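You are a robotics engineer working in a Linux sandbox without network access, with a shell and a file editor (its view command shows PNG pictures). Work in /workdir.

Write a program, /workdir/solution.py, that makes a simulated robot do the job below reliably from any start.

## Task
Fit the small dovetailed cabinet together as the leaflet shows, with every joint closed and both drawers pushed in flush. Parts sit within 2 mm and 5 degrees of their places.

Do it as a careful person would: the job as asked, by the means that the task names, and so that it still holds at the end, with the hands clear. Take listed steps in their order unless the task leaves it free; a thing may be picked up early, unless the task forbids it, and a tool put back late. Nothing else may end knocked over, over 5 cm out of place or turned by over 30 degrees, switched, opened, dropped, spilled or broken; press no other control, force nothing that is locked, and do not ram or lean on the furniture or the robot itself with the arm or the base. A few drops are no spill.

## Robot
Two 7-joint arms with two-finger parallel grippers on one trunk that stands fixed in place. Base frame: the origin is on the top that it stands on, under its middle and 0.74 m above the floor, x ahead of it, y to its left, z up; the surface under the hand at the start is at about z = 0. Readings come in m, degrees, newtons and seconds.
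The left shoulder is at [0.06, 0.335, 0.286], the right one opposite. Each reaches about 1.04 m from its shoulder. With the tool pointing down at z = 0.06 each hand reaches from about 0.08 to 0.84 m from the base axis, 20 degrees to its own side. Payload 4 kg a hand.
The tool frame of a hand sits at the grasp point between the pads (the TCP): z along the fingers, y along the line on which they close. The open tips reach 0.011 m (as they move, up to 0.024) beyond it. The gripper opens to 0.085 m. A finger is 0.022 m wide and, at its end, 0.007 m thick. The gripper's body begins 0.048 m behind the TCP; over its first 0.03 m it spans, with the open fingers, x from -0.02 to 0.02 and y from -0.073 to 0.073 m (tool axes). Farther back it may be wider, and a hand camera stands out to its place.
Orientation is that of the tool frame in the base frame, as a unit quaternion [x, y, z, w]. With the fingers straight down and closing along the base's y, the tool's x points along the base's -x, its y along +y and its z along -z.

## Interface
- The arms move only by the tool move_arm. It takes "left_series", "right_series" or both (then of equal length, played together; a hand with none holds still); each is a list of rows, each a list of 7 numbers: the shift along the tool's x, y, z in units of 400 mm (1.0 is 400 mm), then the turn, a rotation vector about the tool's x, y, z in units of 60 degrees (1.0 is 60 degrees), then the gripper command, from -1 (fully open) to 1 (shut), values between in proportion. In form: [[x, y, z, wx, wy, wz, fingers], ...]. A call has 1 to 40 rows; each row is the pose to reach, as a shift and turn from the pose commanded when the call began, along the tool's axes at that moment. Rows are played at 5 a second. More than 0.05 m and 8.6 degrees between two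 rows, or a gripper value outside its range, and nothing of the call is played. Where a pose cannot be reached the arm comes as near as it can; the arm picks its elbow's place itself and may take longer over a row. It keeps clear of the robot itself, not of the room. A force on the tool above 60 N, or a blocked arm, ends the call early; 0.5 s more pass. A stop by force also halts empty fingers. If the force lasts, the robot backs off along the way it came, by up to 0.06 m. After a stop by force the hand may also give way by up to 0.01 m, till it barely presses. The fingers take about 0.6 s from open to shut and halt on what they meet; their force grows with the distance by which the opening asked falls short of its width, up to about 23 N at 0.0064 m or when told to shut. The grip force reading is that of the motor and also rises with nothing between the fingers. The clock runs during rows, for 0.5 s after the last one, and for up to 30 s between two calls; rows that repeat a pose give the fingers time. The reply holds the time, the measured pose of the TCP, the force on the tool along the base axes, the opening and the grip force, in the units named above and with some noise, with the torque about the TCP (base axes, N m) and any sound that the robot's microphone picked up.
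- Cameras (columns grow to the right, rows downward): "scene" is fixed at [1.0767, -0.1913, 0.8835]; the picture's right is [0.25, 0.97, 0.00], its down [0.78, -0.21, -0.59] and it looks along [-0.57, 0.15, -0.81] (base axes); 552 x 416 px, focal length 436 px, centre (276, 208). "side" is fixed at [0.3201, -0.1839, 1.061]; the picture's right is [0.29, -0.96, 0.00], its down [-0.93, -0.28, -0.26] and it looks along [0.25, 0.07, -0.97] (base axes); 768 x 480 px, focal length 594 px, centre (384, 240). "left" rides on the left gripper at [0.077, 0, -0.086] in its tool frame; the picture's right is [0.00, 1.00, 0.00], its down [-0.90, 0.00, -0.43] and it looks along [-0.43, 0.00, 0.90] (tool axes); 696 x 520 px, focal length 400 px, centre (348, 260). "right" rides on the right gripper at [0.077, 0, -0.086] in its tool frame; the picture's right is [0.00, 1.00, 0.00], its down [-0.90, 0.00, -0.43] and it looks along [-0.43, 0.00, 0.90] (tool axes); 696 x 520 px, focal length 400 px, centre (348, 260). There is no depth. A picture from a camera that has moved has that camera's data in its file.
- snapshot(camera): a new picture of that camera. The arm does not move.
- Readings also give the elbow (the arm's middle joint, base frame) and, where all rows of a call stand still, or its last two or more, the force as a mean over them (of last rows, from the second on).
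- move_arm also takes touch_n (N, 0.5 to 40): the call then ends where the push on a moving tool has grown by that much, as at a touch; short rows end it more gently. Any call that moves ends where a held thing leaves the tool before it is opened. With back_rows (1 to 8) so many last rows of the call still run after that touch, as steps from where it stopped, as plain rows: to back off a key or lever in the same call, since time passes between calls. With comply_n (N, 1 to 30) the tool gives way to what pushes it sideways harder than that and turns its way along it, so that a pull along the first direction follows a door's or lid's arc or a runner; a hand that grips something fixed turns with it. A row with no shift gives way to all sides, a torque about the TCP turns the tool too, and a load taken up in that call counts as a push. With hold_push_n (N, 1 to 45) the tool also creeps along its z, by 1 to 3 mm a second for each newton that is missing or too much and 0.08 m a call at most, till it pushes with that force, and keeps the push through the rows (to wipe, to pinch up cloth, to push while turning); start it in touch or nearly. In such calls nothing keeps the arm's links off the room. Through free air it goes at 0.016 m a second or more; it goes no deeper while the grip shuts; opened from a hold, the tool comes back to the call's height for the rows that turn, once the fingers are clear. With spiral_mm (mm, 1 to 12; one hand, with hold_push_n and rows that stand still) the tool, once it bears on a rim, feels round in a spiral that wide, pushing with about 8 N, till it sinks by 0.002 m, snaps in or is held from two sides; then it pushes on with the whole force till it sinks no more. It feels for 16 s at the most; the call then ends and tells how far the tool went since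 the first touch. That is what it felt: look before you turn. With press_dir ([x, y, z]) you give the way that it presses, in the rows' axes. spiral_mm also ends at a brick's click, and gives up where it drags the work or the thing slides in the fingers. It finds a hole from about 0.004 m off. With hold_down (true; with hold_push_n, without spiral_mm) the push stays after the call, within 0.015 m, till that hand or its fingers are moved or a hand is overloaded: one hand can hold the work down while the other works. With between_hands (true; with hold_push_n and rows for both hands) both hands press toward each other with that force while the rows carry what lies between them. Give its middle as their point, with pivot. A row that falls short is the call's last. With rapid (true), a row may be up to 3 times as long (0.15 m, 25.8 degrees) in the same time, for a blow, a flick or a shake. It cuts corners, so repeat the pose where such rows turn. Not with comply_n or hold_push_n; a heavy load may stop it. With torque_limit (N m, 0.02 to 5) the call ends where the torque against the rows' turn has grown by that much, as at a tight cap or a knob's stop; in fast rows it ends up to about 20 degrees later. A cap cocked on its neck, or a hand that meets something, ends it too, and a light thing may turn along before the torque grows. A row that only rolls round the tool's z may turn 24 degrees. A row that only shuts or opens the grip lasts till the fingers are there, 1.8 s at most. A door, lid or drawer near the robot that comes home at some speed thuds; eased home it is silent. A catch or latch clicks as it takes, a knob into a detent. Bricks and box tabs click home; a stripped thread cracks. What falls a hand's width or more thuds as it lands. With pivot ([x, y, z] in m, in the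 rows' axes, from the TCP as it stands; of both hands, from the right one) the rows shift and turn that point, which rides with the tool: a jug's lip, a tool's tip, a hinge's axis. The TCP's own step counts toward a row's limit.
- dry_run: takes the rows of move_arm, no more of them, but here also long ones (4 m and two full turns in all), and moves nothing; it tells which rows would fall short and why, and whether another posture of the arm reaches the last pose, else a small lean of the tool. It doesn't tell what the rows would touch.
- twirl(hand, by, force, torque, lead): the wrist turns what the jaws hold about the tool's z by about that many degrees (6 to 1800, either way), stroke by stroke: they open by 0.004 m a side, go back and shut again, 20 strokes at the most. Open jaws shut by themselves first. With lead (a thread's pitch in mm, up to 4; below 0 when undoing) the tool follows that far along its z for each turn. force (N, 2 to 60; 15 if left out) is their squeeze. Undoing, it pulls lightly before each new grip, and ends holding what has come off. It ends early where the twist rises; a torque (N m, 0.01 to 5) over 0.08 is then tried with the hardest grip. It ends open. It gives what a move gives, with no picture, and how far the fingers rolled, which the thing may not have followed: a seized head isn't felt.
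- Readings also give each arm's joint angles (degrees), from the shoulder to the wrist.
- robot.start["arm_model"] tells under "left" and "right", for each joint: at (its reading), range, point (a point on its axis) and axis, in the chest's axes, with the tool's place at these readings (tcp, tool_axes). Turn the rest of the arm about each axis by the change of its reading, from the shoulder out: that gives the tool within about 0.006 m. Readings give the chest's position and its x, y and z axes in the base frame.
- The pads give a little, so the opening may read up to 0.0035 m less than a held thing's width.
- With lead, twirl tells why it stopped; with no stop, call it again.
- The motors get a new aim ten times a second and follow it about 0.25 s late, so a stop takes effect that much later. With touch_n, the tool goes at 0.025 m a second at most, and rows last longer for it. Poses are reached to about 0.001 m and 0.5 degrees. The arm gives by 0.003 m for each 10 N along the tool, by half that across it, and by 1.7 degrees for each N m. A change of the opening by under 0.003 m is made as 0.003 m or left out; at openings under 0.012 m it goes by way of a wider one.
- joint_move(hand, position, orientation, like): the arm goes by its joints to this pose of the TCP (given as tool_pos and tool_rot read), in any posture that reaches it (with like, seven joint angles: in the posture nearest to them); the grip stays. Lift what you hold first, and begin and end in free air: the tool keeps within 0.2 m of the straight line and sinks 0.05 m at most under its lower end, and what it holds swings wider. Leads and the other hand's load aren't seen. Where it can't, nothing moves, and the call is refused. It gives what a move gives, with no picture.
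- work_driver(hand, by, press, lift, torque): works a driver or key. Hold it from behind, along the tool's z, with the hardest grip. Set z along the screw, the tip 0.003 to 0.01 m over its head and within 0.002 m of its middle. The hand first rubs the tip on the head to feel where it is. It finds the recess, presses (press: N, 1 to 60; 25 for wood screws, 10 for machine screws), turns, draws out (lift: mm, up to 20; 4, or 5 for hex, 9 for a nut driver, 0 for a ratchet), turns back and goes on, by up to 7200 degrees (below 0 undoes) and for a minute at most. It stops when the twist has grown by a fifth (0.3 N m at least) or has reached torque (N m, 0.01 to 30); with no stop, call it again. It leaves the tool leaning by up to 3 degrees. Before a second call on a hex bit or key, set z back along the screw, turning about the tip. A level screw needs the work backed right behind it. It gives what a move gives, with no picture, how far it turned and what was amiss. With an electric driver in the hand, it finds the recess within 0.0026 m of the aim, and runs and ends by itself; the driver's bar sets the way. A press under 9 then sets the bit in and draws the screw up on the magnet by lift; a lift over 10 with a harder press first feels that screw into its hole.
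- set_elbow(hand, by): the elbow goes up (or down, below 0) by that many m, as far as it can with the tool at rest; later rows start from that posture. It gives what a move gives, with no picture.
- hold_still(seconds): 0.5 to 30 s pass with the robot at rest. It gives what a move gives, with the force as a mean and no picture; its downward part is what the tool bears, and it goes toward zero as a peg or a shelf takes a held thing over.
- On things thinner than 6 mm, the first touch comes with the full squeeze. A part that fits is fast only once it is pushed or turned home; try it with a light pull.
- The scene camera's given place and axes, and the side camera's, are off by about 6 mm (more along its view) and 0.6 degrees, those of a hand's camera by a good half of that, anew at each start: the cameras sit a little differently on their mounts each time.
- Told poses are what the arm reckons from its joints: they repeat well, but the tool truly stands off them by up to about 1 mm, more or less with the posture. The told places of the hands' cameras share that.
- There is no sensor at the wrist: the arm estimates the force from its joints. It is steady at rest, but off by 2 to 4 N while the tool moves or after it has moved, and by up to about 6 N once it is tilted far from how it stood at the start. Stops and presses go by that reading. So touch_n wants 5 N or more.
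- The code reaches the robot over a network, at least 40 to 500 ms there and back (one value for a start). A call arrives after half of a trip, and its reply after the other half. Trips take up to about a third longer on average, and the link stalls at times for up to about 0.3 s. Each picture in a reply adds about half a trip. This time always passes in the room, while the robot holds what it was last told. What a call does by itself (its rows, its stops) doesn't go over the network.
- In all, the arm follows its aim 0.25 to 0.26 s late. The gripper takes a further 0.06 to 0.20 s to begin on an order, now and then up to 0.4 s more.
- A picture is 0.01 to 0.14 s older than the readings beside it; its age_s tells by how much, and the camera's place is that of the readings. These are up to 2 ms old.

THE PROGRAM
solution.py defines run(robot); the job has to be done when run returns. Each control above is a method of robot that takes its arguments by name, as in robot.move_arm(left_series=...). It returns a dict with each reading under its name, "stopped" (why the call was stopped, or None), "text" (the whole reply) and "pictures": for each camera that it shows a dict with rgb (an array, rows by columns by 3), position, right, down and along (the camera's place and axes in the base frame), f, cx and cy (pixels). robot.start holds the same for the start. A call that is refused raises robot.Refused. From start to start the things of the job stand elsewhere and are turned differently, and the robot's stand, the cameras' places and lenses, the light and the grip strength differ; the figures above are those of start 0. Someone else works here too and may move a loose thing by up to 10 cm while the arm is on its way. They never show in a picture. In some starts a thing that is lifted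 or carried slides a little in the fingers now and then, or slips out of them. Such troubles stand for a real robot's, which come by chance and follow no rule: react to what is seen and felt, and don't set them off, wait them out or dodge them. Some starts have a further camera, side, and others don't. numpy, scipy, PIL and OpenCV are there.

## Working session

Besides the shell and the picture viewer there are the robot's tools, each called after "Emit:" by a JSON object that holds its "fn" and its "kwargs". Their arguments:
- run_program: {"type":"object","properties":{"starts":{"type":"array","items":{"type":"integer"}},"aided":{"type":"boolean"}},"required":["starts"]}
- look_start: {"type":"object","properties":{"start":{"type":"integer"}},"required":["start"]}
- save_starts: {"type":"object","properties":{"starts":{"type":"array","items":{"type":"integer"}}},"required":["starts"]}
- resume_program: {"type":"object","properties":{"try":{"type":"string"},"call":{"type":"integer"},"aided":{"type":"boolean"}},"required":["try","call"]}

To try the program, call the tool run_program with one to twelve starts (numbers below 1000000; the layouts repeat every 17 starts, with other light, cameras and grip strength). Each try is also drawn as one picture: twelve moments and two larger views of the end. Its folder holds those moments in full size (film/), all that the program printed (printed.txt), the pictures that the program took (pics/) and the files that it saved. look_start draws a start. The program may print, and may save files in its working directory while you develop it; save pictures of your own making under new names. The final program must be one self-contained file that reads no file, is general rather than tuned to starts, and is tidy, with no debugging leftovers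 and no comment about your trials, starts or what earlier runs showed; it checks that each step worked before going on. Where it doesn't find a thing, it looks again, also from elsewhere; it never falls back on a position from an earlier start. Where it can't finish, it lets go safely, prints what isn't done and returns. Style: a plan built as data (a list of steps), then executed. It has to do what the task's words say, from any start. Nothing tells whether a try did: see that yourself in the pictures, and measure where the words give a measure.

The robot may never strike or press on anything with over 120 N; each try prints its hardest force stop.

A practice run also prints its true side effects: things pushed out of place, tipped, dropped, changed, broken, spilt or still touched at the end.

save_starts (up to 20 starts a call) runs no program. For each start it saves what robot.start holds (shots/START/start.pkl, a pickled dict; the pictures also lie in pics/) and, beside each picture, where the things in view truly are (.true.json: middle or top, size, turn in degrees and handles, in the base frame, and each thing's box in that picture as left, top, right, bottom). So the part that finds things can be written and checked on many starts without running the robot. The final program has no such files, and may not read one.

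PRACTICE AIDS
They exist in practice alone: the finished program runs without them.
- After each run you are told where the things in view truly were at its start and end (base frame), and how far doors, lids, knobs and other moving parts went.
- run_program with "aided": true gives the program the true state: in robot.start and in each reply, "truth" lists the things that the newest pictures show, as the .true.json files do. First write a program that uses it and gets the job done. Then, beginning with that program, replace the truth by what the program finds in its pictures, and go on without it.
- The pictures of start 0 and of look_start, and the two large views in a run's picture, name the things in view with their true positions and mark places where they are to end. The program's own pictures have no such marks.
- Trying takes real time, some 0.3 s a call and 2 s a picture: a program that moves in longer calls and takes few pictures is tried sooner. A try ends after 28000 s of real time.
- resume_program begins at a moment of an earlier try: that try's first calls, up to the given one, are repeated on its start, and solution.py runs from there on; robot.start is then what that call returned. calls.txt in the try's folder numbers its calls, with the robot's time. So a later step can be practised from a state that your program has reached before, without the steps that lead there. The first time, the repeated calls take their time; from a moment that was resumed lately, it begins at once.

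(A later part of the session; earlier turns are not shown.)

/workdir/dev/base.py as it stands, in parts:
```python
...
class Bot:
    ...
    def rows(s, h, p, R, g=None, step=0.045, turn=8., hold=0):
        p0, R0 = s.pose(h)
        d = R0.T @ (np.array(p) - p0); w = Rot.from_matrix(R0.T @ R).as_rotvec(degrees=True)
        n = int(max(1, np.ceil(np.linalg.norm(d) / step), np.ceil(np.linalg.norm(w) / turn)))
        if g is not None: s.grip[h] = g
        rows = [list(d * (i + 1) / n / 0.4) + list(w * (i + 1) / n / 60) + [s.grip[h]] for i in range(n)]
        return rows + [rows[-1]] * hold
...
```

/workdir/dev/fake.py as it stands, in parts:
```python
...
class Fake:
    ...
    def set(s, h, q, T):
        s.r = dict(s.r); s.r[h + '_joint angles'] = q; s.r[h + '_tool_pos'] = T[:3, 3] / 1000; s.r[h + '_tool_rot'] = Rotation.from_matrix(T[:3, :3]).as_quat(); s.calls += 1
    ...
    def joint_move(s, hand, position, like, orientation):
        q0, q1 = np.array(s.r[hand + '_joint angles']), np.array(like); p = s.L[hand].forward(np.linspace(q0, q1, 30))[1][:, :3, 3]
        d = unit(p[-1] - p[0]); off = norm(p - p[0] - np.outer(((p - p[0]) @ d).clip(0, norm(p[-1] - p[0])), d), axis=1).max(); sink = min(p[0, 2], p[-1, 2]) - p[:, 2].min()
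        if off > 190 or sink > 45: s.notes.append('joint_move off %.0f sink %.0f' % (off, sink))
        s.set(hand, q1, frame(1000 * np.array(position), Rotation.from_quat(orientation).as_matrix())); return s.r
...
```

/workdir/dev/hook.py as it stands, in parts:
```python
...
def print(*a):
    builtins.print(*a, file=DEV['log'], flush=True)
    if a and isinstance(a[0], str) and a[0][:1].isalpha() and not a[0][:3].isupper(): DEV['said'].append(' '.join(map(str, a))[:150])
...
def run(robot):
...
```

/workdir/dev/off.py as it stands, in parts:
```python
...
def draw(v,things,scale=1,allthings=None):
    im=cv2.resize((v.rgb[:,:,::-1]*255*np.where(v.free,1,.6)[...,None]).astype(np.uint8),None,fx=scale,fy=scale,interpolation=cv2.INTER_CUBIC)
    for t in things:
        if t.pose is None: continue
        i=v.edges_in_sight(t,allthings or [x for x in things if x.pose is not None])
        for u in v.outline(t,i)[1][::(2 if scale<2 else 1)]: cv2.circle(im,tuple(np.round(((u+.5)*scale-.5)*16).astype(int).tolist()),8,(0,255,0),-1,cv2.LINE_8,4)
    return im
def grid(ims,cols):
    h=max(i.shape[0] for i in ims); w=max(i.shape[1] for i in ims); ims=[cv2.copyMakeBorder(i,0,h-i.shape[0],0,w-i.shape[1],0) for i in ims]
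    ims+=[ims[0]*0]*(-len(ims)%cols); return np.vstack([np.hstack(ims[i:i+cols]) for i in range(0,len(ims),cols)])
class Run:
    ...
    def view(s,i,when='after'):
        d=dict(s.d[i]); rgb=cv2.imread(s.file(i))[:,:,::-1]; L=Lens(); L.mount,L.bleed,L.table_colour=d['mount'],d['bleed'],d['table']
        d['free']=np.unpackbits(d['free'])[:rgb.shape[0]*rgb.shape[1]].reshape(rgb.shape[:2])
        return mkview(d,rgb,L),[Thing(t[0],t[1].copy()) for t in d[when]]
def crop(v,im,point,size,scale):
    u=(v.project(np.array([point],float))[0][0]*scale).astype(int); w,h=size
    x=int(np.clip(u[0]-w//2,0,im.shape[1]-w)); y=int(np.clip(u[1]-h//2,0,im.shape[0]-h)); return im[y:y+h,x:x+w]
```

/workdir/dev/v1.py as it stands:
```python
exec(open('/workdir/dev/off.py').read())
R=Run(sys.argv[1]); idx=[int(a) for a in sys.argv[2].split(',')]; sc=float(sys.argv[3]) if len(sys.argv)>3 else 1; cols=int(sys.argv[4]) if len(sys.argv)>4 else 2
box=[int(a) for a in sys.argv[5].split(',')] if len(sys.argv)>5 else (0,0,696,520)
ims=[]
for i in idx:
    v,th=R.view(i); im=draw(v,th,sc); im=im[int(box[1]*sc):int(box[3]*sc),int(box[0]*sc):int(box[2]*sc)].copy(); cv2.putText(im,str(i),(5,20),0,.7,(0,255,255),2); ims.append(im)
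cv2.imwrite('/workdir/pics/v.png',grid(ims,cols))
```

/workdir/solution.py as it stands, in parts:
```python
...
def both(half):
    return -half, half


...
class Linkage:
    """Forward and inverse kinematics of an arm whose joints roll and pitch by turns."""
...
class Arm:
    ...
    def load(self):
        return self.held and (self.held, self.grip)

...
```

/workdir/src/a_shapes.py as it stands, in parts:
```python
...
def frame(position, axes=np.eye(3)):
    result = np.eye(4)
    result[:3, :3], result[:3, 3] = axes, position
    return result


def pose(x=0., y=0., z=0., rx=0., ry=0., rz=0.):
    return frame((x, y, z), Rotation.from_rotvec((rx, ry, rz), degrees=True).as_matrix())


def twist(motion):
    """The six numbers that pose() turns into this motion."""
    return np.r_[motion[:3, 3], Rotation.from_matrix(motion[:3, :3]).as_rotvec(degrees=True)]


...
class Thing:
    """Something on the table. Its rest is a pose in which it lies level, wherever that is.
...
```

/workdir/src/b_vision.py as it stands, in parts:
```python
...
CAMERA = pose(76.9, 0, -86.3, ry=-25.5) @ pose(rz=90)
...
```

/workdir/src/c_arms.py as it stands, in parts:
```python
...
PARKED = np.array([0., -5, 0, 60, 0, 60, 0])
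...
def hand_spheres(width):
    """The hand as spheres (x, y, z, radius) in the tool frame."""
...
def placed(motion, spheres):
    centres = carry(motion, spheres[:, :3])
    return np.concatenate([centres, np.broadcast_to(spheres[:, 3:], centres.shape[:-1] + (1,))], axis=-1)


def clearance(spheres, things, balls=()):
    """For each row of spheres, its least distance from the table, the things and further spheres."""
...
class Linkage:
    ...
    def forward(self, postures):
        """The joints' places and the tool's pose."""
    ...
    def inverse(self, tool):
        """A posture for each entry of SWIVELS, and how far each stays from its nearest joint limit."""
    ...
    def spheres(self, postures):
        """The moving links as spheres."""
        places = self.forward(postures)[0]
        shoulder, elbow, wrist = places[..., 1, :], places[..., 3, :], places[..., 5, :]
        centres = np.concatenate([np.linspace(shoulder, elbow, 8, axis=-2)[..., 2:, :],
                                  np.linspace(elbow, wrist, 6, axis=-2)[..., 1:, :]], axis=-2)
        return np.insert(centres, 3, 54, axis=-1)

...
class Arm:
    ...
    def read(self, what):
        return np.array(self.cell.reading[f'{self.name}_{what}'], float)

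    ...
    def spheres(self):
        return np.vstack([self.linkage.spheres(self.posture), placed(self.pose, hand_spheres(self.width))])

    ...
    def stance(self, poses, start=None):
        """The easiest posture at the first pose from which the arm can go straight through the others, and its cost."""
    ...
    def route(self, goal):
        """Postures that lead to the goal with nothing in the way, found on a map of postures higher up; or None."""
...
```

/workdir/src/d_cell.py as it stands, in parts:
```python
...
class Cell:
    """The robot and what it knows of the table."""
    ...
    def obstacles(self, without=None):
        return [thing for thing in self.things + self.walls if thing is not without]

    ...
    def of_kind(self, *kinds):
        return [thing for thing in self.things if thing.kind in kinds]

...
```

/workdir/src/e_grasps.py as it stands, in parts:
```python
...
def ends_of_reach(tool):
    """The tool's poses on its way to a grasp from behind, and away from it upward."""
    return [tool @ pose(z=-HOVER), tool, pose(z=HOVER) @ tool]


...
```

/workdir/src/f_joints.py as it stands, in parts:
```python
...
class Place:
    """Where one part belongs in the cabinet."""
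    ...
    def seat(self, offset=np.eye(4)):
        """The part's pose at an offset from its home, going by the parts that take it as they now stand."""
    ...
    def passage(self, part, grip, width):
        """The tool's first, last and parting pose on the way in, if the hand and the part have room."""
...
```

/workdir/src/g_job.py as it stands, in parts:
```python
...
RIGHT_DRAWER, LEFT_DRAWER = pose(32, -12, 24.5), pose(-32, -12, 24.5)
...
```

```bash
cd /workdir; python3 dev/v1.py 013_start39 0,1,2,3,4,7 0.7 3; cp pics/v.png pics/v39.png; python3 dev/v1.py 013_start42 64,65 1 2
```

```text
(no output)
```

View /workdir/pics/v39.png

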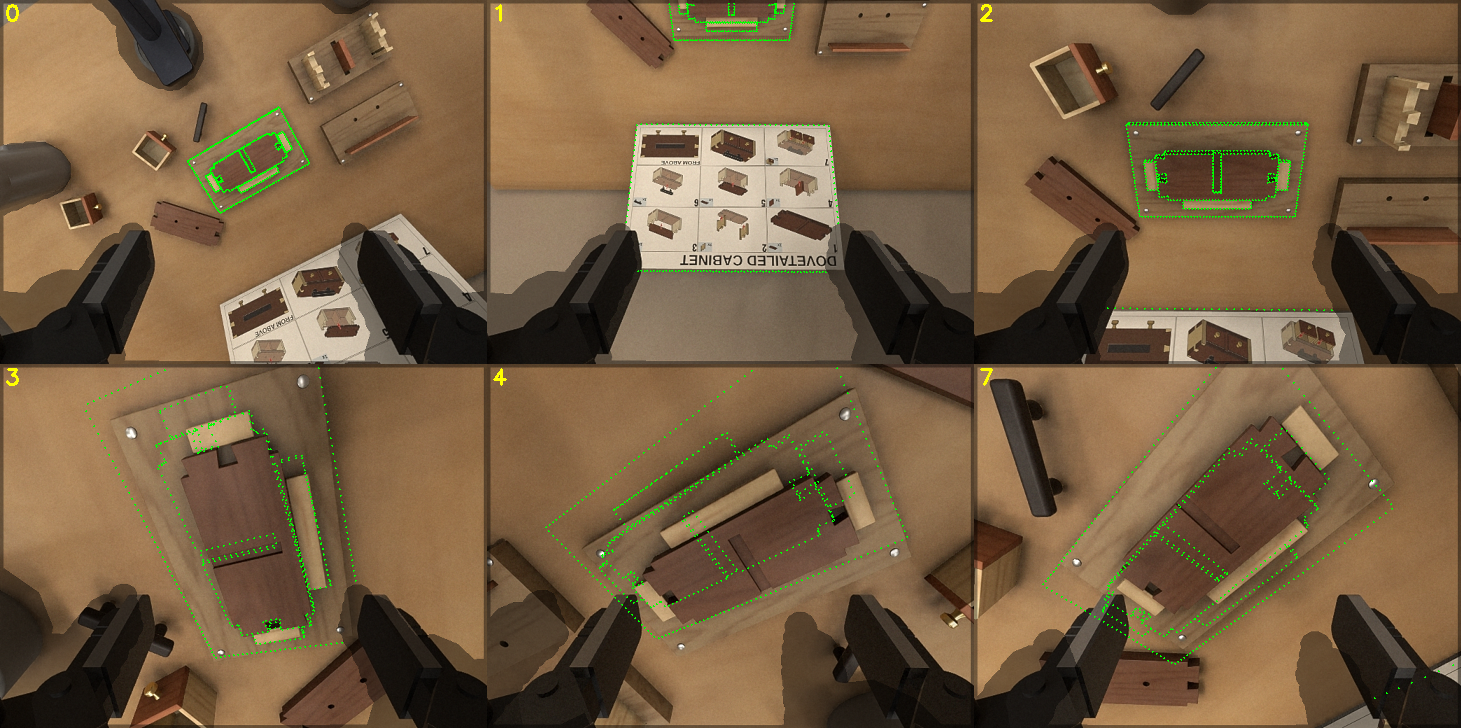

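View /workdir/pics/v.png

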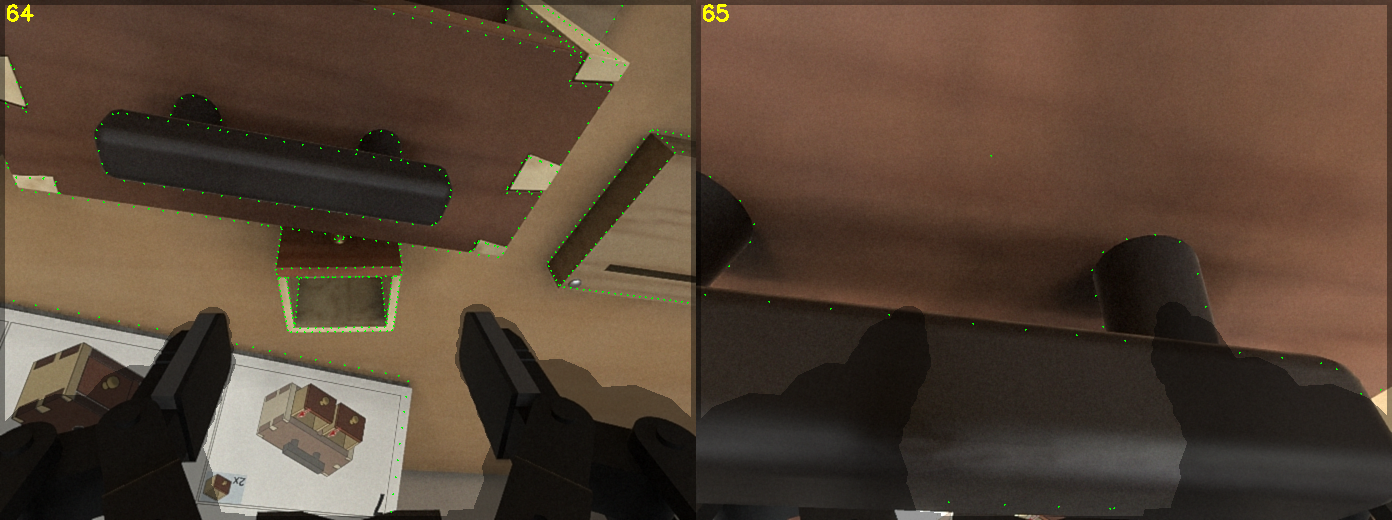

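```bash
cd /workdir; cat > dev/c2.py <<'EOF'
exec(open('/workdir/dev/off.py').read())
R=Run('013_start39')
for i in range(8):
    d=R.d[i]; print(i,twist(d['mount']),d['bleed'],[twist(t[1]) for t in d['after'][:1]])
print([ (t['name'],t['centre'],t['yaw']) for t in R.d[2]['truth'] if 'bottom' in t['name']])
EOF
python3 dev/c2.py; grep -h NOTCH -A2 runs/013_*/log.txt | paste - - - - | cut -c1-150; grep -c TOPFLIP runs/013_*/log.txt
```

```text
0 [0. 0. 0. 0. 0. 0.] -0.15 [array([247.51,  27.47,   3.57,   0.28,   0.12, -89.98])]
1 [0. 0. 0. 0. 0. 0.] -0.15 [array([247.51,  27.47,   3.57,   0.28,   0.12, -89.98])]
2 [ 1.34  0.85  5.35 -0.17 -0.19 -0.13] 0.20243262832770711 [array([246.59,  26.87,  -0.  ,   0.  ,   0.  , -89.96])]
3 [31.37 -9.15 24.27 -3.4  -6.58 -3.25] 0.5315429109200704 [array([257.32,  19.83,   0.  ,  -0.  ,   0.  , -86.73])]
4 [ 35.99 -12.09  23.07  -4.25  -7.27  -2.54] 0.3282910330367856 [array([259.02,  18.59,  -0.  ,  -0.  ,  -0.  , -87.5 ])]
5 [ 34.83 -15.63  24.12  -3.82  -5.8   -2.2 ] 0.37178656060052045 [array([257.85,  19.16,   0.  ,   0.  ,   0.  , -90.13])]
6 [ 16.58 -20.04  21.98  -4.69  -2.2    0.28] 1.009826880114713 [array([257.28,  18.23,  -0.  ,  -0.  ,   0.  , -89.96])]
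7 [ 19.19 -19.96  21.69  -4.58  -2.29  -0.45] 1.4296538978093072 [array([258.89,  16.71,   0.  ,   0.  ,   0.  , -89.24])]
[('cabinet bottom', [0.245, 0.02, 0.014], -90.0)]
NOTCH 0.0 [[62.74 46.66 31.28]	 [60.12 37.25 22.85]	 [58.7  35.83 22.15]] [-0.54 -0.84]	--
NOTCH 180.0 [[39.49 24.03 15.49]	 [40.42 24.02 15.08]	 [39.64 23.92 14.96]] [-0.54 -0.84]	--
NOTCH 0.0 [[36.9  26.02 14.38]	 [35.45 18.11  8.15]	 [35.76 18.95  9.31]] [0.87 0.5 ]	--
NOTCH 180.0 [[31.12 16.37  8.27]	 [31.05 17.23  8.36]	 [31.84 17.16  8.26]] [0.87 0.49]	--
NOTCH 0.0 [[30.3  20.82 11.97]	 [28.92 14.6   6.48]	 [28.52 15.31  6.96]] [0.86 0.51]	--
NOTCH 180.0 [[36.59 20.51 11.34]	 [35.18 19.85 10.99]	 [37.27 21.49 11.58]] [0.86 0.51]	--
NOTCH 0.0 [[59.63 37.47 21.33]	 [59.63 37.87 22.3 ]	 [59.24 38.06 21.78]] [ 0.46 -0.89]	--
NOTCH 180.0 [[31.64 21.96 12.4 ]	 [28.8  14.76  5.71]	 [28.95 14.94  6.15]] [ 0.46 -0.89]	--
NOTCH 0.0 [[51.15 39.1  26.72]	 [36.27 20.17  9.71]	 [36.9  20.35 10.19]] [-0.84  0.54]	--
NOTCH 0.0 [[19.07 19.11 22.43]	 [17.53 17.34 20.77]	 [20.89 20.85 24.63]] [-0.39 -0.92]	--
NOTCH 180.0 [[25.39 12.59  5.85]	 [26.84 13.55  6.41]	 [23.9  11.72  5.5 ]] [-0.38 -0.92]	--
NOTCH 0.0 [[26.3  12.6   5.24]	 [26.53 12.91  5.34]	 [24.75 11.21  4.31]] [0.94 0.33]	--
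NOTCH 0.0 [[46.63 34.72 22.43]	 [35.03 19.72 10.54]	 [33.65 18.59  9.49]] [-0.93 -0.37]	--
NOTCH 180.0 [[33.89 17.65  8.04]	 [34.51 17.99  8.13]	 [31.89 16.28  7.32]] [-0.93 -0.37]	--
NOTCH 0.0 [[33.88 17.76  7.57]	 [33.81 17.76  7.11]	 [32.89 16.87  6.94]] [0.88 0.48]	--
NOTCH 180.0 [[50.94 34.53 19.36]	 [52.48 30.03 14.28]	 [51.96 29.69 13.98]] [0.88 0.47]	--
NOTCH 180.0 [[51.61 40.16 26.21]	 [41.27 25.96 14.26]	 [42.26 27.09 15.24]] [0.17 0.99]	--
NOTCH 180.0 [[50.63 40.5  28.73]	 [44.73 29.38 17.26]	 [49.11 31.34 18.7 ]] [-0.25  0.97]	
runs/013_start35/log.txt:0
runs/013_start36/log.txt:0
runs/013_start37/log.txt:1
runs/013_start38/log.txt:0
runs/013_start39/log.txt:0
runs/013_start40/log.txt:0
runs/013_start41/log.txt:1
runs/013_start42/log.txt:2
```

```bash
cd /workdir; for r in 35 36 37 38 40 41 42; do echo -n "$r: "; grep -B1 HANDLEVIEW runs/013_start$r/log.txt | grep look | awk '{printf "%s ", $4}'; grep -A1 HANDLEVIEW runs/013_start$r/log.txt | grep measure | awk '{printf "%s ", $NF}'; echo; done
cat > dev/h3.py <<'EOF'
exec(open('/workdir/dev/off.py').read())
import re
ims=[]
for r in sys.argv[1:]:
    R=Run('013_start'+r); L=open(R.path+'/log.txt').read()
    for i in map(int,re.findall(r'look (\d+) .*\nHANDLEVIEW',L)):
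        v,th=R.view(i); h=[t for t in th if t.kind=='handle'][0]
        ims.append(crop(v,draw(v,[h],2.6,th),h.centre,(520,330),2.6))
cv2.imwrite('/workdir/pics/v.png',grid(ims,3))
EOF
python3 dev/h3.py 36 37 41
```

```text
35: 52 53 54 0.77 0.77 0.78 
36: 58 59 60 0.80 0.80 0.80 
37: 52 53 54 0.81 0.86 0.85 
38: 52 53 54 0.79 0.82 0.78 
40: 61 62 63 0.79 0.83 0.82 
41: 46 47 48 0.84 0.79 0.80 
42: 54 55 56 0.70 0.69 0.73 
```

View /workdir/pics/v.png

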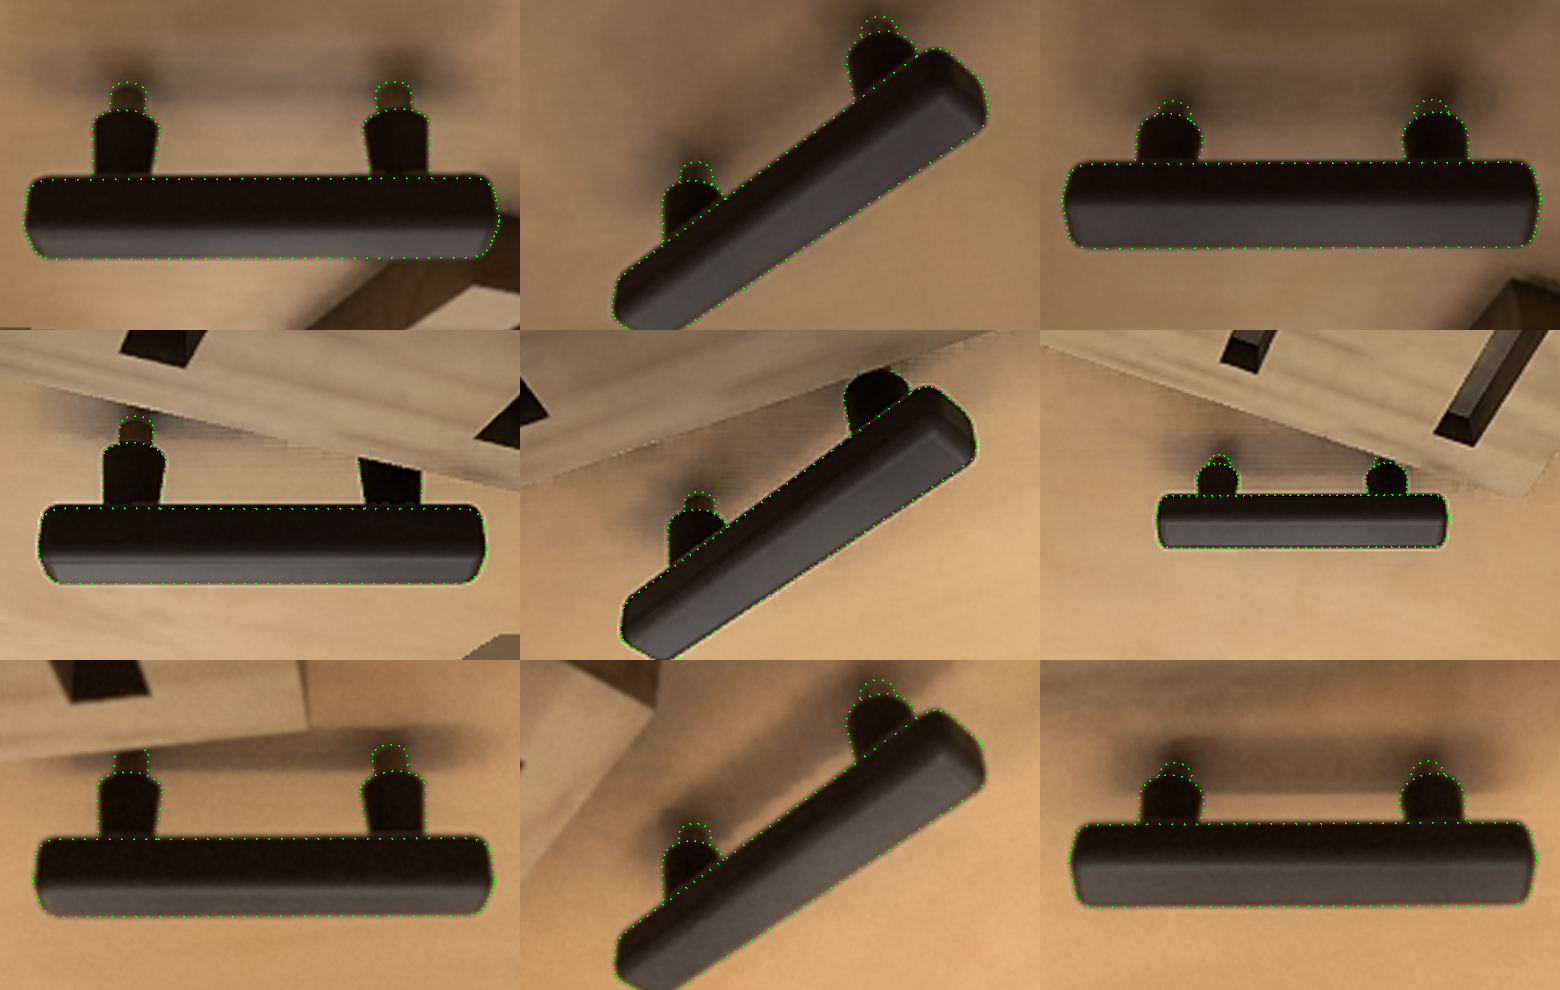

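```bash
cd /workdir; ls runs/013_start41 | head -20; cat > dev/r1.py <<'EOF'
exec(open('/workdir/dev/fake.py').read())
def state(run,i,name,q):
    R=Run(run); robot=Fake(int(run[-2:])%17); c=Cell(robot); arm=[a for a in c.arms if a.name==name][0]; other=[a for a in c.arms if a is not arm][0]
    robot.set(other.name,PARKED,other.linkage.forward(PARKED)[1])
    th=[Thing(k,p) for k,p,h in R.d[i]['after']]
    for t,(k,p,h) in zip(th,R.d[i]['after']): t.home=h
    c.things=th; c.jig=th[0]; c.walls=[Thing('wall',th[0].pose@pose(y=420))]; c.floor=35.
    for t in th:
        if t.home is not None: t.fixture=c.jig
    T=R.d[i]['told']@inv(CAMERA); part=min(c.of_kind('drawer'),key=lambda t:norm(t.centre-T[:3,3]))
    arm.held,arm.grip=part,inv(T)@part.pose; T=pose(z=65)@T
    P,room=arm.linkage.inverse(T); k=abs(P-q).max(1).argmin(); robot.set(name,P[k],T); robot.r[name+'_width']=.055; c.reading=robot.r; arm.opening=0
    print(P[k]); return c,arm,part
def show(arm,goal):
    r=[arm.posture]+arm.route(goal)
    for a,b in zip(r,r[1:]):
        Q=np.linspace(a,b,30); p=arm.linkage.forward(Q)[1][:,:3,3]
        print(' ->',b.round(),p[-1].round(),'dev %.0f sink %.0f'%(norm(p-np.linspace(p[0],p[-1],30),axis=1).max(),min(p[0,2],p[-1,2])-p[:,2].min()),'stand',clearance(np.concatenate([arm.linkage.spheres(Q),placed(arm.linkage.forward(Q)[1],hand_spheres(55))],1)+(0,0,0,0),[],arm.cell.stand).min().round())
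c,arm,part=state('013_start41',77,'left',np.array([3,41,1,110,121,-49,-40]))
for spot in (pose(360,240,30,0,-127.28,127.28),pose(360,240,30,-87.75,23.51,-23.51)):
    show(arm,arm.stance(ends_of_reach(spot@inv(arm.grip))[::-1])[0])
os.system('grep -B3 "#231 r" runs/013_start35/log.txt')
import re
q=np.array(re.findall(r'#230 .*q \[(.*)\]',open('runs/013_start35/log.txt').read())[0].split(),float)
c,arm,part=state('013_start35',63,'right',q)
pl=Place(c,'drawer',RIGHT_DRAWER); way=pl.passage(part,arm.grip,55); show(arm,arm.stance(way)[0])
EOF
python3 dev/r1.py
```

```text
calls.txt
film
film.png
log.txt
pics
printed.txt
solution.py
views.pkl
PICK drawer right cost 89 w 55 open 75 lean 10 grip [-19.   0.  24.] at [ 384. -296.   20.] 
  #229 r move_  [193.8 -32.2 157.1] F [-2.  -2.2 -0.7] w 75.6 t 418  
  #230 r joint  [ 386.3 -293.7  110.7] q [ 36.  22.  47. 133. -46.  35.  96.] dq 4 w 75.6 t 421  
  #231 r look 62 [ 0.39 -0.21 -0.14]
[  7.62  39.26   0.   109.71 119.43 -47.18 -44.56]
 -> [-14.  19.  -8. 105.  33.  20. -18.] [635. 450. 271.] dev 150 sink 0 stand 58.0
 -> [-30.  33.  -0. 115. -54.  57. -12.] [472. 322. 146.] dev 110 sink 25 stand 60.0
 -> [-30.  42.  -0. 127. -54.  57. -12.] [360. 259.  94.] dev 7 sink 0 stand 57.0
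 -> [ 31.  19.  -8. 104.  85.  21.  -5.] [623.  18. 342.] dev 64 sink 0 stand 58.0
 -> [ 61.  42.   0. 124.  51.  58.  14.] [350. 223.  94.] dev 80 sink 3 stand 56.0
[ 39.67  23.69  50.45 131.52 -47.87  36.66  95.57]
 -> [ 71. -32. -17. 123.  23.  38. 137.] [130.  -3. 459.] dev 82 sink 0 stand 61.0
 -> [ 78.  15.  -0. 134.  -8.  33. 109.] [ 93. -64. 115.] dev 45 sink 0 stand 16.0
```

```bash
cd /workdir; cp shots/7/start.pkl /tmp/s7.pkl; cat src/[a-z]_*.py > solution.py; python3 - <<'EOF'
import pickle
s=pickle.load(open('/workdir/shots/7/start.pkl','rb'))
open('/workdir/solution.py','a').write('''

MODEL = %r
np.set_printoptions(suppress=True, precision=0, linewidth=200)
def run(robot):
    import pickle
    rd = robot.start; L = Linkage(MODEL['left'], rd['chest position']); log = []
    def go(q, quiet=False):
        nonlocal rd
        q = np.array(q, float); T = L.forward(q)[1]; q0 = np.array(rd['left_joint angles'])
        try:
            rd = robot.joint_move(hand='left', position=(T[:3, 3] / 1000).tolist(), orientation=Rotation.from_matrix(T[:3, :3]).as_quat().tolist(), like=q.tolist()); r = 'ok'
        except robot.Refused as e: r = str(e)
        q1 = np.array(rd['left_joint angles']); log.append((q0, q, q1, r))
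        if not quiet: print(q0, q, r, abs(q1 - q).max().round())
        return r == 'ok'
    print([k for k in rd if not k.startswith(('left', 'right'))])
    go([-14, 19, -8, 105, 33, 20, -18]) 
    go([31, 19, -8, 104, 85, 21, -5])
    go([3, 20, 1, 100, 121, -49, -40])
    go([-14, 19, -8, 105, 33, 20, -18])
    go([0, 0, 0, 80, 0, 60, 0])
    rng = np.random.default_rng(0); n = 0
    while n < 160:
        q0 = np.array(rd['left_joint angles'])
        q = np.where(rng.random(7) < .5, q0 + rng.normal(0, 25, 7), rng.uniform((-30, -30, -70, 50, -165, -110, -165), (90, 45, 70, 140, 165, 110, 165))).clip(*(L.limits - both(5)).T)
        Q = np.linspace(q0, q, 30); T = L.forward(Q)[1]; p = T[:, :3, 3]
        S = np.concatenate([L.spheres(Q), placed(T, hand_spheres(55))], 1)
        if (S[..., 2] - S[..., 3]).min() < 160 or p[:, 0].min() < 150 or p[:, 1].min() < -50 or p[:, 0].max() > 750 or p[:, 1].max() > 480 or p[:, 2].max() > 750: continue
        if norm(p - np.linspace(p[0], p[-1], 30), axis=1).max() > 180 or p[:, 2].min() < p[[0, -1], 2].min() - 40: continue
        n += 1; go(q, True)
    pickle.dump(log, open('jm.pkl', 'wb')); print(sum(l[3] != 'ok' for l in log), 'refused')
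''' % s['arm_model'])
EOF
grep -n "^28[0-9]" runs/013_start41/calls.txt | tail -3
```

```text
284:284 603.9 s snapshot
285:285 605.8 s move_arm
286:286 608.6 s move_arm
```

Emit:
{"fn": "resume_program", "kwargs": {"try": "013_start41", "call": 286}}

```text
start 41: the program ran to its end; ended at 1250 s after 165 calls; force stops 0; side effects: none; picture: runs/014_start41/film.png
truly, at the start (base frame, m): cabinet top middle [0.206, -0.044, 0.005], turned -151.0 degrees; cabinet side middle [0.755, 0.035, 0.036], turned 0.0 degrees; small drawer middle [0.29, -0.16, 0.02], turned -71.0 degrees; cabinet side middle [0.645, 0.035, 0.036], turned -180.0 degrees; small drawer middle [0.223, 0.136, 0.02], turned -152.0 degrees; divider middle [0.7, 0.035, 0.029], turned -180.0 degrees; back panel middle [0.7, -0.117, 0.028], turned -180.0 degrees; cabinet handle middle [0.631, 0.107, 0.015], turned 171.0 degrees; leaflet middle [0.589, -0.329, 0.133], turned -179.0 degrees; cabinet bottom middle [0.47, -0.045, 0.014], turned 180.0 degrees
truly, at the end (base frame, m): cabinet top middle [0.471, -0.044, 0.064], turned -179.0 degrees; cabinet side middle [0.536, -0.043, 0.039], turned 1.0 degrees; small drawer middle [0.542, 0.373, 0.02], turned 115.0 degrees; cabinet side middle [0.405, -0.045, 0.039], turned -179.0 degrees; small drawer middle [0.438, -0.033, 0.039], turned -179.0 degrees; divider middle [0.471, -0.038, 0.039], turned -179.0 degrees; back panel middle [0.471, -0.066, 0.039], turned -179.0 degrees; cabinet handle middle [0.471, -0.044, 0.077], turned -179.0 degrees; cabinet bottom middle [0.471, -0.044, 0.014], turned -179.0 degrees
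['stopped', 'text', 'clock', 'chest position', 'chest axes', 'pictures', 'arm_model']
[  8.  39.   0. 110. 119. -47. -45.] [-14.  19.  -8. 105.  33.  20. -18.] it found no way there; nothing moved 86.0
[  8.  39.   0. 110. 119. -47. -45.] [ 31.  19.  -8. 104.  85.  21.  -5.] it found no way there; nothing moved 68.0
[  8.  39.   0. 110. 119. -47. -45.] [  3.  20.   1. 100. 121. -49. -40.] ok 1.0
[  4.  20.   2. 100. 121. -49. -40.] [-14.  19.  -8. 105.  33.  20. -18.] it found no way there; nothing moved 88.0
[  4.  20.   2. 100. 121. -49. -40.] [ 0.  0.  0. 80.  0. 60.  0.] it found no way there; nothing moved 121.0
31 refused
```

```bash
cd /workdir; cat > dev/r2.py <<'EOF'
exec(open('/workdir/dev/off.py').read())
np.set_printoptions(precision=0)
s=pickle.load(open('shots/7/start.pkl','rb')); L=Linkage(s['arm_model']['left'],s['chest position']); print(L.limits.tolist())
log=pickle.load(open('runs/014_start41/jm.pkl','rb')); rows=[]
for q0,q,q1,r in log:
    Q=np.linspace(q0,q,30); p=L.forward(Q)[1][:,:3,3]
    rows.append((r=='ok',q0[5]*q[5]<0,abs(q-q0).max(),norm(p-np.linspace(p[0],p[-1],30),axis=1).max(),abs(q1-q).max(),q0,q))
for flip in (0,1):
    print('flip',flip,'ok',sum(r[0] and r[1]==flip for r in rows),'refused',sum(not r[0] and r[1]==flip for r in rows))
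for r in rows:
    if not r[0] or r[4]>12: print(int(r[0]),int(r[1]),'%4.0f %4.0f %4.0f'%r[2:5],r[5],r[6])
EOF
python3 dev/r2.py
```

```text
[[-175.0, 175.0], [-126.0, 126.0], [-175.0, 175.0], [2.0, 145.0], [-175.0, 175.0], [-117.0, 117.0], [-175.0, 175.0]]
flip 0 ok 126 refused 16
flip 1 ok 8 refused 15
0 1   86  149   86 [  8.  39.   0. 110. 119. -47. -45.] [-14.  19.  -8. 105.  33.  20. -18.]
0 1   68   64   68 [  8.  39.   0. 110. 119. -47. -45.] [ 31.  19.  -8. 104.  85.  21.  -5.]
0 1   88  144   88 [  4.  20.   2. 100. 121. -49. -40.] [-14.  19.  -8. 105.  33.  20. -18.]
0 1  121  259  121 [  4.  20.   2. 100. 121. -49. -40.] [ 0.  0.  0. 80.  0. 60.  0.]
0 1  100  161  100 [  4.  20.   2. 100. 121. -49. -40.] [  19.  -17.  -35.  126.   20.   17. -101.]
1 0  137   48   25 [  2.   9.   4.  82. 125. -69.  19.] [-10.  41. -33.  52. 107. -70. 156.]
0 0  167   30  167 [-44.  30. -28.  73. 106. -98. 123.] [-35.  33.  11.  96. 107. -85. -44.]
0 0  156  157  156 [ -9. -12.  -7. 104. 113. -34. -17.] [  0.  14. -23.  99. -43. -40.   7.]
0 0   53  155   53 [-25.  39.  -6. 131. 140. -78. 114.] [-39. -10. -39.  78. 126. -67. 119.]
0 1  136  120  136 [ 10.  21.  37.  82. 117. -50.  97.] [ 64.  -1.  55. 126.  64.  24. -39.]
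0 0  219   30  219 [ 41.  13.  31. 113. -31. -40. 144.] [ 37.  -2.  45. 120.  22. -59. -75.]
0 1  218   83  218 [ 23. -15.  25. 128.   0. -10. 158.] [ 80.  12.  30. 123.   7.  28. -61.]
0 0   88   17   88 [ 23. -15.  25. 128.   0. -10. 158.] [ 42. -21.  32. 135. -87.  -0.  70.]
0 0  119  105  119 [ 23. -15.  25. 128.   0. -10. 158.] [  80.  -22.   66.  108. -119.  -35.  153.]
0 1  270  174  270 [ 66.  13.  75.  67. 150. -79. 170.] [  60.   37.   29.  125.  158.   96. -100.]
0 0  302   76  302 [ -22.   43.  -23.   79.  161. -107.  170.] [ -11.   34.   45.  114.   97.  -98. -132.]
0 0   89  138   89 [   3.  -19.   10.  116.   96. -104.  155.] [-27. -54.  11. 126. 107. -15. 134.]
1 0   26   13   15 [  47.   -8.   59.   80.  158.  -32. -122.] [  58.  -11.   48.   91.  170.   -6. -141.]
0 1  133  108  133 [ 42.  12.  38.  75. 109. -59. -17.] [ 71.   4.  24. 105. 106.  74. -96.]
0 1   77  131   77 [ 45. -20.  58.  98. 123. -55.   3.] [ 83.  28.  68. 111. 170.  22. -21.]
0 1  108   73  108 [ -2.  11.  22. 125.  86. -63.  20.] [ -6.   7. -45. 105.  87.  36. -89.]
0 0   33   23   33 [-54.  27.  -8. 104. 114. -79.  18.] [ -36.   43.   -9.  101.  108. -112.  -10.]
0 1  265   60  265 [  25.    0.   30.  117.   82.  -34. -112.] [ 49.  16.  60. 122.  47.  14. 153.]
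0 0  264   44  264 [  13.   40.   45.  135.   66. -107. -142.] [ 24.   1.  51. 140.  43. -35. 122.]
0 0  121   78  121 [  13.   40.   45.  135.   66. -107. -142.] [ -0.  32.  39.  79. 117. -67. -21.]
0 0  247   21  247 [ -56.   -2.  -56.  114.   69.  -92. -131.] [ -60.   21.  -34.  115.   90. -100.  116.]
0 0   29   35   29 [-43.   3. -44. 100.  96. -71. -93.] [-25.  17. -50. 116.  67. -97. -73.]
0 1   84   67   84 [-43.   3. -44. 100.  96. -71. -93.] [ -29.   23.  -69.  121.  133.   13. -121.]
0 1  108   83  108 [-43.   3. -44. 100.  96. -71. -93.] [-39.   3. -69. 107. 102.  36. -73.]
0 1  182  155  182 [-43.   3. -44. 100.  96. -71. -93.] [ 22.  41. -29. 110. 128.  78.  89.]
0 0  155   53  155 [ 37.   0.  67. 110. -67.  67. -42.] [ 34. -20. -17.  89.  -2.  61. 113.]
0 0  186   71  186 [ 37.   0.  67. 110. -67.  67. -42.] [ -5.  61. -16.  66. -81.  70. 144.]
1 0   86   29   15 [  6.  -9.  68. 133. -76.  89.  41.] [ 26.  17.  12.  81. -42.  85. -45.]
0 0  163   16  163 [-75.  19. -50. 132. -65.  66. -25.] [-60.  38. -29. 117. -62. 100. 138.]
1 1  221   41   90 [-47.  -5. -38. 111. 148.  17.  92.] [ -57.  -49.  -33.  101.  146.  -27. -129.]
```

```bash
cd /workdir; cat >> dev/r2.py <<'EOF'
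print()
from scipy.stats import mannwhitneyu
F={}
for ok,_,_,_,_,q0,q in rows:
    Q=np.linspace(q0,q,30); P,T=L.forward(Q); R=Rotation.from_matrix(T[:,:3,:3]); turn=np.degrees((R[0].inv()*R[-1]).magnitude()); total=np.degrees((R[:-1].inv()*R[1:]).magnitude()).sum()
    tilt=np.degrees(np.arccos(-T[:,2,2])); p=T[:,:3,3]
    f=dict(tilt_end=tilt[-1],tilt_max=tilt.max(),tilt_exc=tilt.max()-tilt[[0,-1]].max(),turn=turn,total=total,extra=total-turn,dist=norm(p[-1]-p[0]),q6=abs(q[5]),q5=abs(q[4]),q4=q[3],q3=abs(q[2]),q2=abs(q[1]),q7=abs(q[6]),dq=abs(q-q0).max(),sink=p[[0,-1],2].min()-p[:,2].min(),z=p[-1,2],wz=P[-1,5,2],wr=norm(P[-1,5]-L.shoulder),lim=np.minimum(q-L.limits[:,0],L.limits[:,1]-q).min())
    for k in f: F.setdefault(k,[]).append(f[k])
ok=np.array([r[0] for r in rows])
for k in F:
    v=np.array(F[k]); print('%9s auc %.2f'%(k,mannwhitneyu(v[~ok],v[ok])[0]/ok.sum()/(~ok).sum()),np.percentile(v[ok],[0,10,50,90,100]),np.percentile(v[~ok],[0,10,50,90,100]))
EOF
python3 dev/r2.py | tail -19
```

```text
 tilt_end auc 0.56 [  7.  33.  66.  96. 146.] [ 21.  40.  68. 109. 125.]
 tilt_max auc 0.61 [ 19.  48.  75. 106. 146.] [ 49.  63.  83. 112. 125.]
 tilt_exc auc 0.57 [ 0.  0.  0.  0. 13.] [ 0.  0.  0. 15. 30.]
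     turn auc 0.81 [ 11.  28.  62. 134. 170.] [ 39.  66. 120. 174. 176.]
    total auc 0.84 [ 13.  31.  64. 142. 273.] [ 48.  68. 141. 265. 352.]
    extra auc 0.79 [  0.   0.   1.  10. 177.] [  0.   0.   9. 125. 272.]
     dist auc 0.43 [ 52. 154. 306. 483. 644.] [ 72. 169. 270. 414. 526.]
       q6 auc 0.40 [  2.  28.  63. 100. 112.] [  0.  15.  40.  98. 112.]
       q5 auc 0.48 [  1.  20.  83. 144. 170.] [  0.  20.  87. 128. 170.]
       q4 auc 0.48 [ 52.  82. 110. 140. 140.] [ 66.  80. 110. 126. 140.]
       q3 auc 0.51 [ 0.  8. 29. 64. 93.] [ 0.  8. 32. 66. 69.]
       q2 auc 0.59 [ 0.  3. 13. 39. 51.] [ 0.  2. 19. 41. 61.]
       q7 auc 0.53 [  1.  12.  61. 150. 170.] [  0.  10.  89. 138. 153.]
       dq auc 0.80 [ 18.  31.  61. 132. 237.] [ 29.  68. 121. 264. 302.]
     sink auc 0.59 [ 0.  0.  0.  6. 37.] [ 0.  0.  0. 20. 40.]
        z auc 0.48 [196. 254. 436. 660. 737.] [194. 274. 409. 667. 711.]
       wz auc 0.39 [307. 406. 560. 733. 895.] [315. 357. 509. 636. 805.]
       wr auc 0.52 [263. 275. 427. 564. 659.] [278. 351. 434. 567. 618.]
      lim auc 0.59 [ 5.  5. 21. 47. 69.] [ 5. 10. 24. 49. 57.]
```

```bash
cd /workdir; cat src/[a-z]_*.py > solution.py; python3 - <<'EOF'
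open('/workdir/solution.py','a').write('''

np.set_printoptions(suppress=True, precision=0, linewidth=200)
def run(robot):
    rd = robot.start; L = Linkage(rd['arm_model']['left'], rd['chest position'])
    def go(q, like=True):
        nonlocal rd
        q = np.array(q, float); T = L.forward(q)[1]
        try:
            rd = robot.joint_move(hand='left', position=(T[:3, 3] / 1000).tolist(), orientation=Rotation.from_matrix(T[:3, :3]).as_quat().tolist(), **(dict(like=q.tolist()) if like else {}))
            return '%d' % abs(np.array(rd['left_joint angles']) - q).max()
        except robot.Refused as e: return 'X'
    def walk(b, n):
        a = np.array(rd['left_joint angles']); return [go(q) for q in np.linspace(a, b, n + 1)[1:]]
    for a, b in (([4, 20, 2, 100, 121, -49, -40], [31, 19, -8, 104, 85, 21, -5]), ([-43, 3, -44, 100, 96, -71, -93], [-25, 17, -50, 116, 67, -97, -73]), ([-9, -12, -7, 104, 113, -34, -17], [0, 14, -23, 99, -43, -40, 7]), ([-44, 30, -28, 73, 106, -98, 123], [-35, 33, 11, 96, 107, -85, -44]), ([37, 0, 67, 110, -67, 67, -42], [34, -20, -17, 89, -2, 61, 113])):
        print('to a', walk(a, 5), 'direct', [go(b) for _ in range(2)], 'steps', walk(b, 10), 'back', go(a), 'w', rd['left_width'])
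''')
EOF
```

```text
(no output)
```

Emit:
{"fn": "resume_program", "kwargs": {"try": "013_start41", "call": 286}}

```text
start 41: the program ran to its end; ended at 746 s after 90 calls; force stops 0; side effects: dc drawer0 is still touched; picture: runs/015_start41/film.png
truly, at the start (base frame, m): cabinet top middle [0.206, -0.044, 0.005], turned -151.0 degrees; cabinet side middle [0.755, 0.035, 0.036], turned 0.0 degrees; small drawer middle [0.29, -0.16, 0.02], turned -71.0 degrees; cabinet side middle [0.645, 0.035, 0.036], turned -180.0 degrees; small drawer middle [0.223, 0.136, 0.02], turned -152.0 degrees; divider middle [0.7, 0.035, 0.029], turned -180.0 degrees; back panel middle [0.7, -0.117, 0.028], turned -180.0 degrees; cabinet handle middle [0.631, 0.107, 0.015], turned 171.0 degrees; leaflet middle [0.589, -0.329, 0.133], turned -179.0 degrees; cabinet bottom middle [0.47, -0.045, 0.014], turned 180.0 degrees
truly, at the end (base frame, m): cabinet top middle [0.471, -0.043, 0.064], turned -179.0 degrees; cabinet side middle [0.536, -0.043, 0.039], turned 1.0 degrees; small drawer middle [0.293, 0.001, 0.579], turned 93.0 degrees; cabinet side middle [0.405, -0.044, 0.039], turned -179.0 degrees; small drawer middle [0.438, -0.032, 0.039], turned -179.0 degrees; divider middle [0.471, -0.038, 0.039], turned -180.0 degrees; cabinet handle middle [0.471, -0.043, 0.077], turned -179.0 degrees
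to a ['0', '0', '0', '0', '0'] direct ['X', 'X'] steps ['0', '0', '1', '0', '2', '1', '3', '0', '0', '0'] back X w 0.0547
to a ['5', '0', '2', '2', '2'] direct ['X', 'X'] steps ['0', '0', '1', '1', '0', '0', '0', '0', '0', '0'] back 5 w 0.0547
to a ['5', '2', '1', '0', '0'] direct ['X', 'X'] steps ['2', '4', '4', '4', '4', '5', '0', '2', '1', '3'] back X w 0.0547
to a ['2', '0', '2', '1', '1'] direct ['X', 'X'] steps ['0', '1', '0', '1', '0', '1', '0', '1', '0', '1'] back X w 0.0547
to a ['2', '2', '1', '2', '20'] direct ['X', 'X'] steps ['1', '3', '0', '2', '1', '0', '0', '0', '1', '0'] back X w 0.0547
```

```bash
cd /workdir; cat > dev/r3.py <<'EOF'
exec(open('/workdir/dev/fake.py').read())
def state(run,i):
    R=Run(run); robot=Fake(int(run[-2:])%17); c=Cell(robot)
    th=[Thing(k,p) for k,p,h in R.d[i]['after']]
    for t,(k,p,h) in zip(th,R.d[i]['after']): t.home=h
    c.things=th; c.jig=th[0]; c.walls=[Thing('wall',th[0].pose@pose(y=420))]; c.floor=35.
    for t in th:
        if t.home is not None: t.fixture=c.jig
    return c,R.d[i]['told']@inv(CAMERA)
for run,i,kind,home,w in (('013_start38',36,'top',pose(0,0,49.8),59.8),('013_start40',48,'top',pose(0,0,49.8),60.1),('013_start41',71,'drawer',LEFT_DRAWER,55)):
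    c,T=state(run,i); part=min(c.of_kind(kind),key=lambda t:norm(t.centre-T[:3,3])); grip=inv(T)@part.pose; pl=Place(c,kind,home)
    way=np.array([pl.seat(o) for o in pl.joint.gates+pl.joint.entry]); tools=way@inv(grip); print(run,twist(grip))
    for t in c.obstacles(part):
        a=clearance(placed(tools,hand_spheres(w)),[t]); b=[clearance(placed(np.array([tools[-1]@frame(-k*Z) for k in (0,10,25,65)]),hand_spheres(o)),[t]).min() for o in (w,w+12)]
        if min(a.min(),*b)<5: print('  ',t.kind,a,b)
    print('  stand',clearance(placed(tools,hand_spheres(w)),[],c.stand).min(), bool(pl.passage(part,grip,w)))
EOF
python3 dev/r3.py
```

```text
013_start38 [   1.45    0.09   16.73   -0.27 -170.2     0.38]
   divider [27.54 12.76  6.09  1.22] [np.float64(1.2224428975020043), np.float64(7.697162183860317)]
  stand 60.559818694228774 False
013_start40 [   1.85    0.2    16.91    0.1  -169.89    0.12]
   divider [27.8  13.06  6.47  1.78] [np.float64(1.7764480067950892), np.float64(8.415017982642269)]
  stand 61.26207026472542 True
013_start41 [  -7.77   -0.01   24.91  127.26 -127.22    0.15]
   side [59.04 44.59 33.04 26.2  25.27 18.07  1.77] [np.float64(1.7635620707151363), np.float64(1.7596188401047472)]
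   divider [93.59 44.59 34.48 26.98 26.98 20.72  1.72] [np.float64(1.718468783843229), np.float64(1.8073275551975936)]
   top [58.65 44.59 32.67 25.84 24.9  17.71  1.4 ] [np.float64(1.398006581623318), np.float64(1.398230757861879)]
   drawer [65.05 44.39 33.22 27.66 27.57 20.94  2.51] [np.float64(2.5055206573844826), np.float64(1.6790467205609767)]
  stand 38.18256232614824 False
```

```bash
cd /workdir; python3 dev/v1.py 013_start38 33,34 1 2
```

```text
(no output)
```

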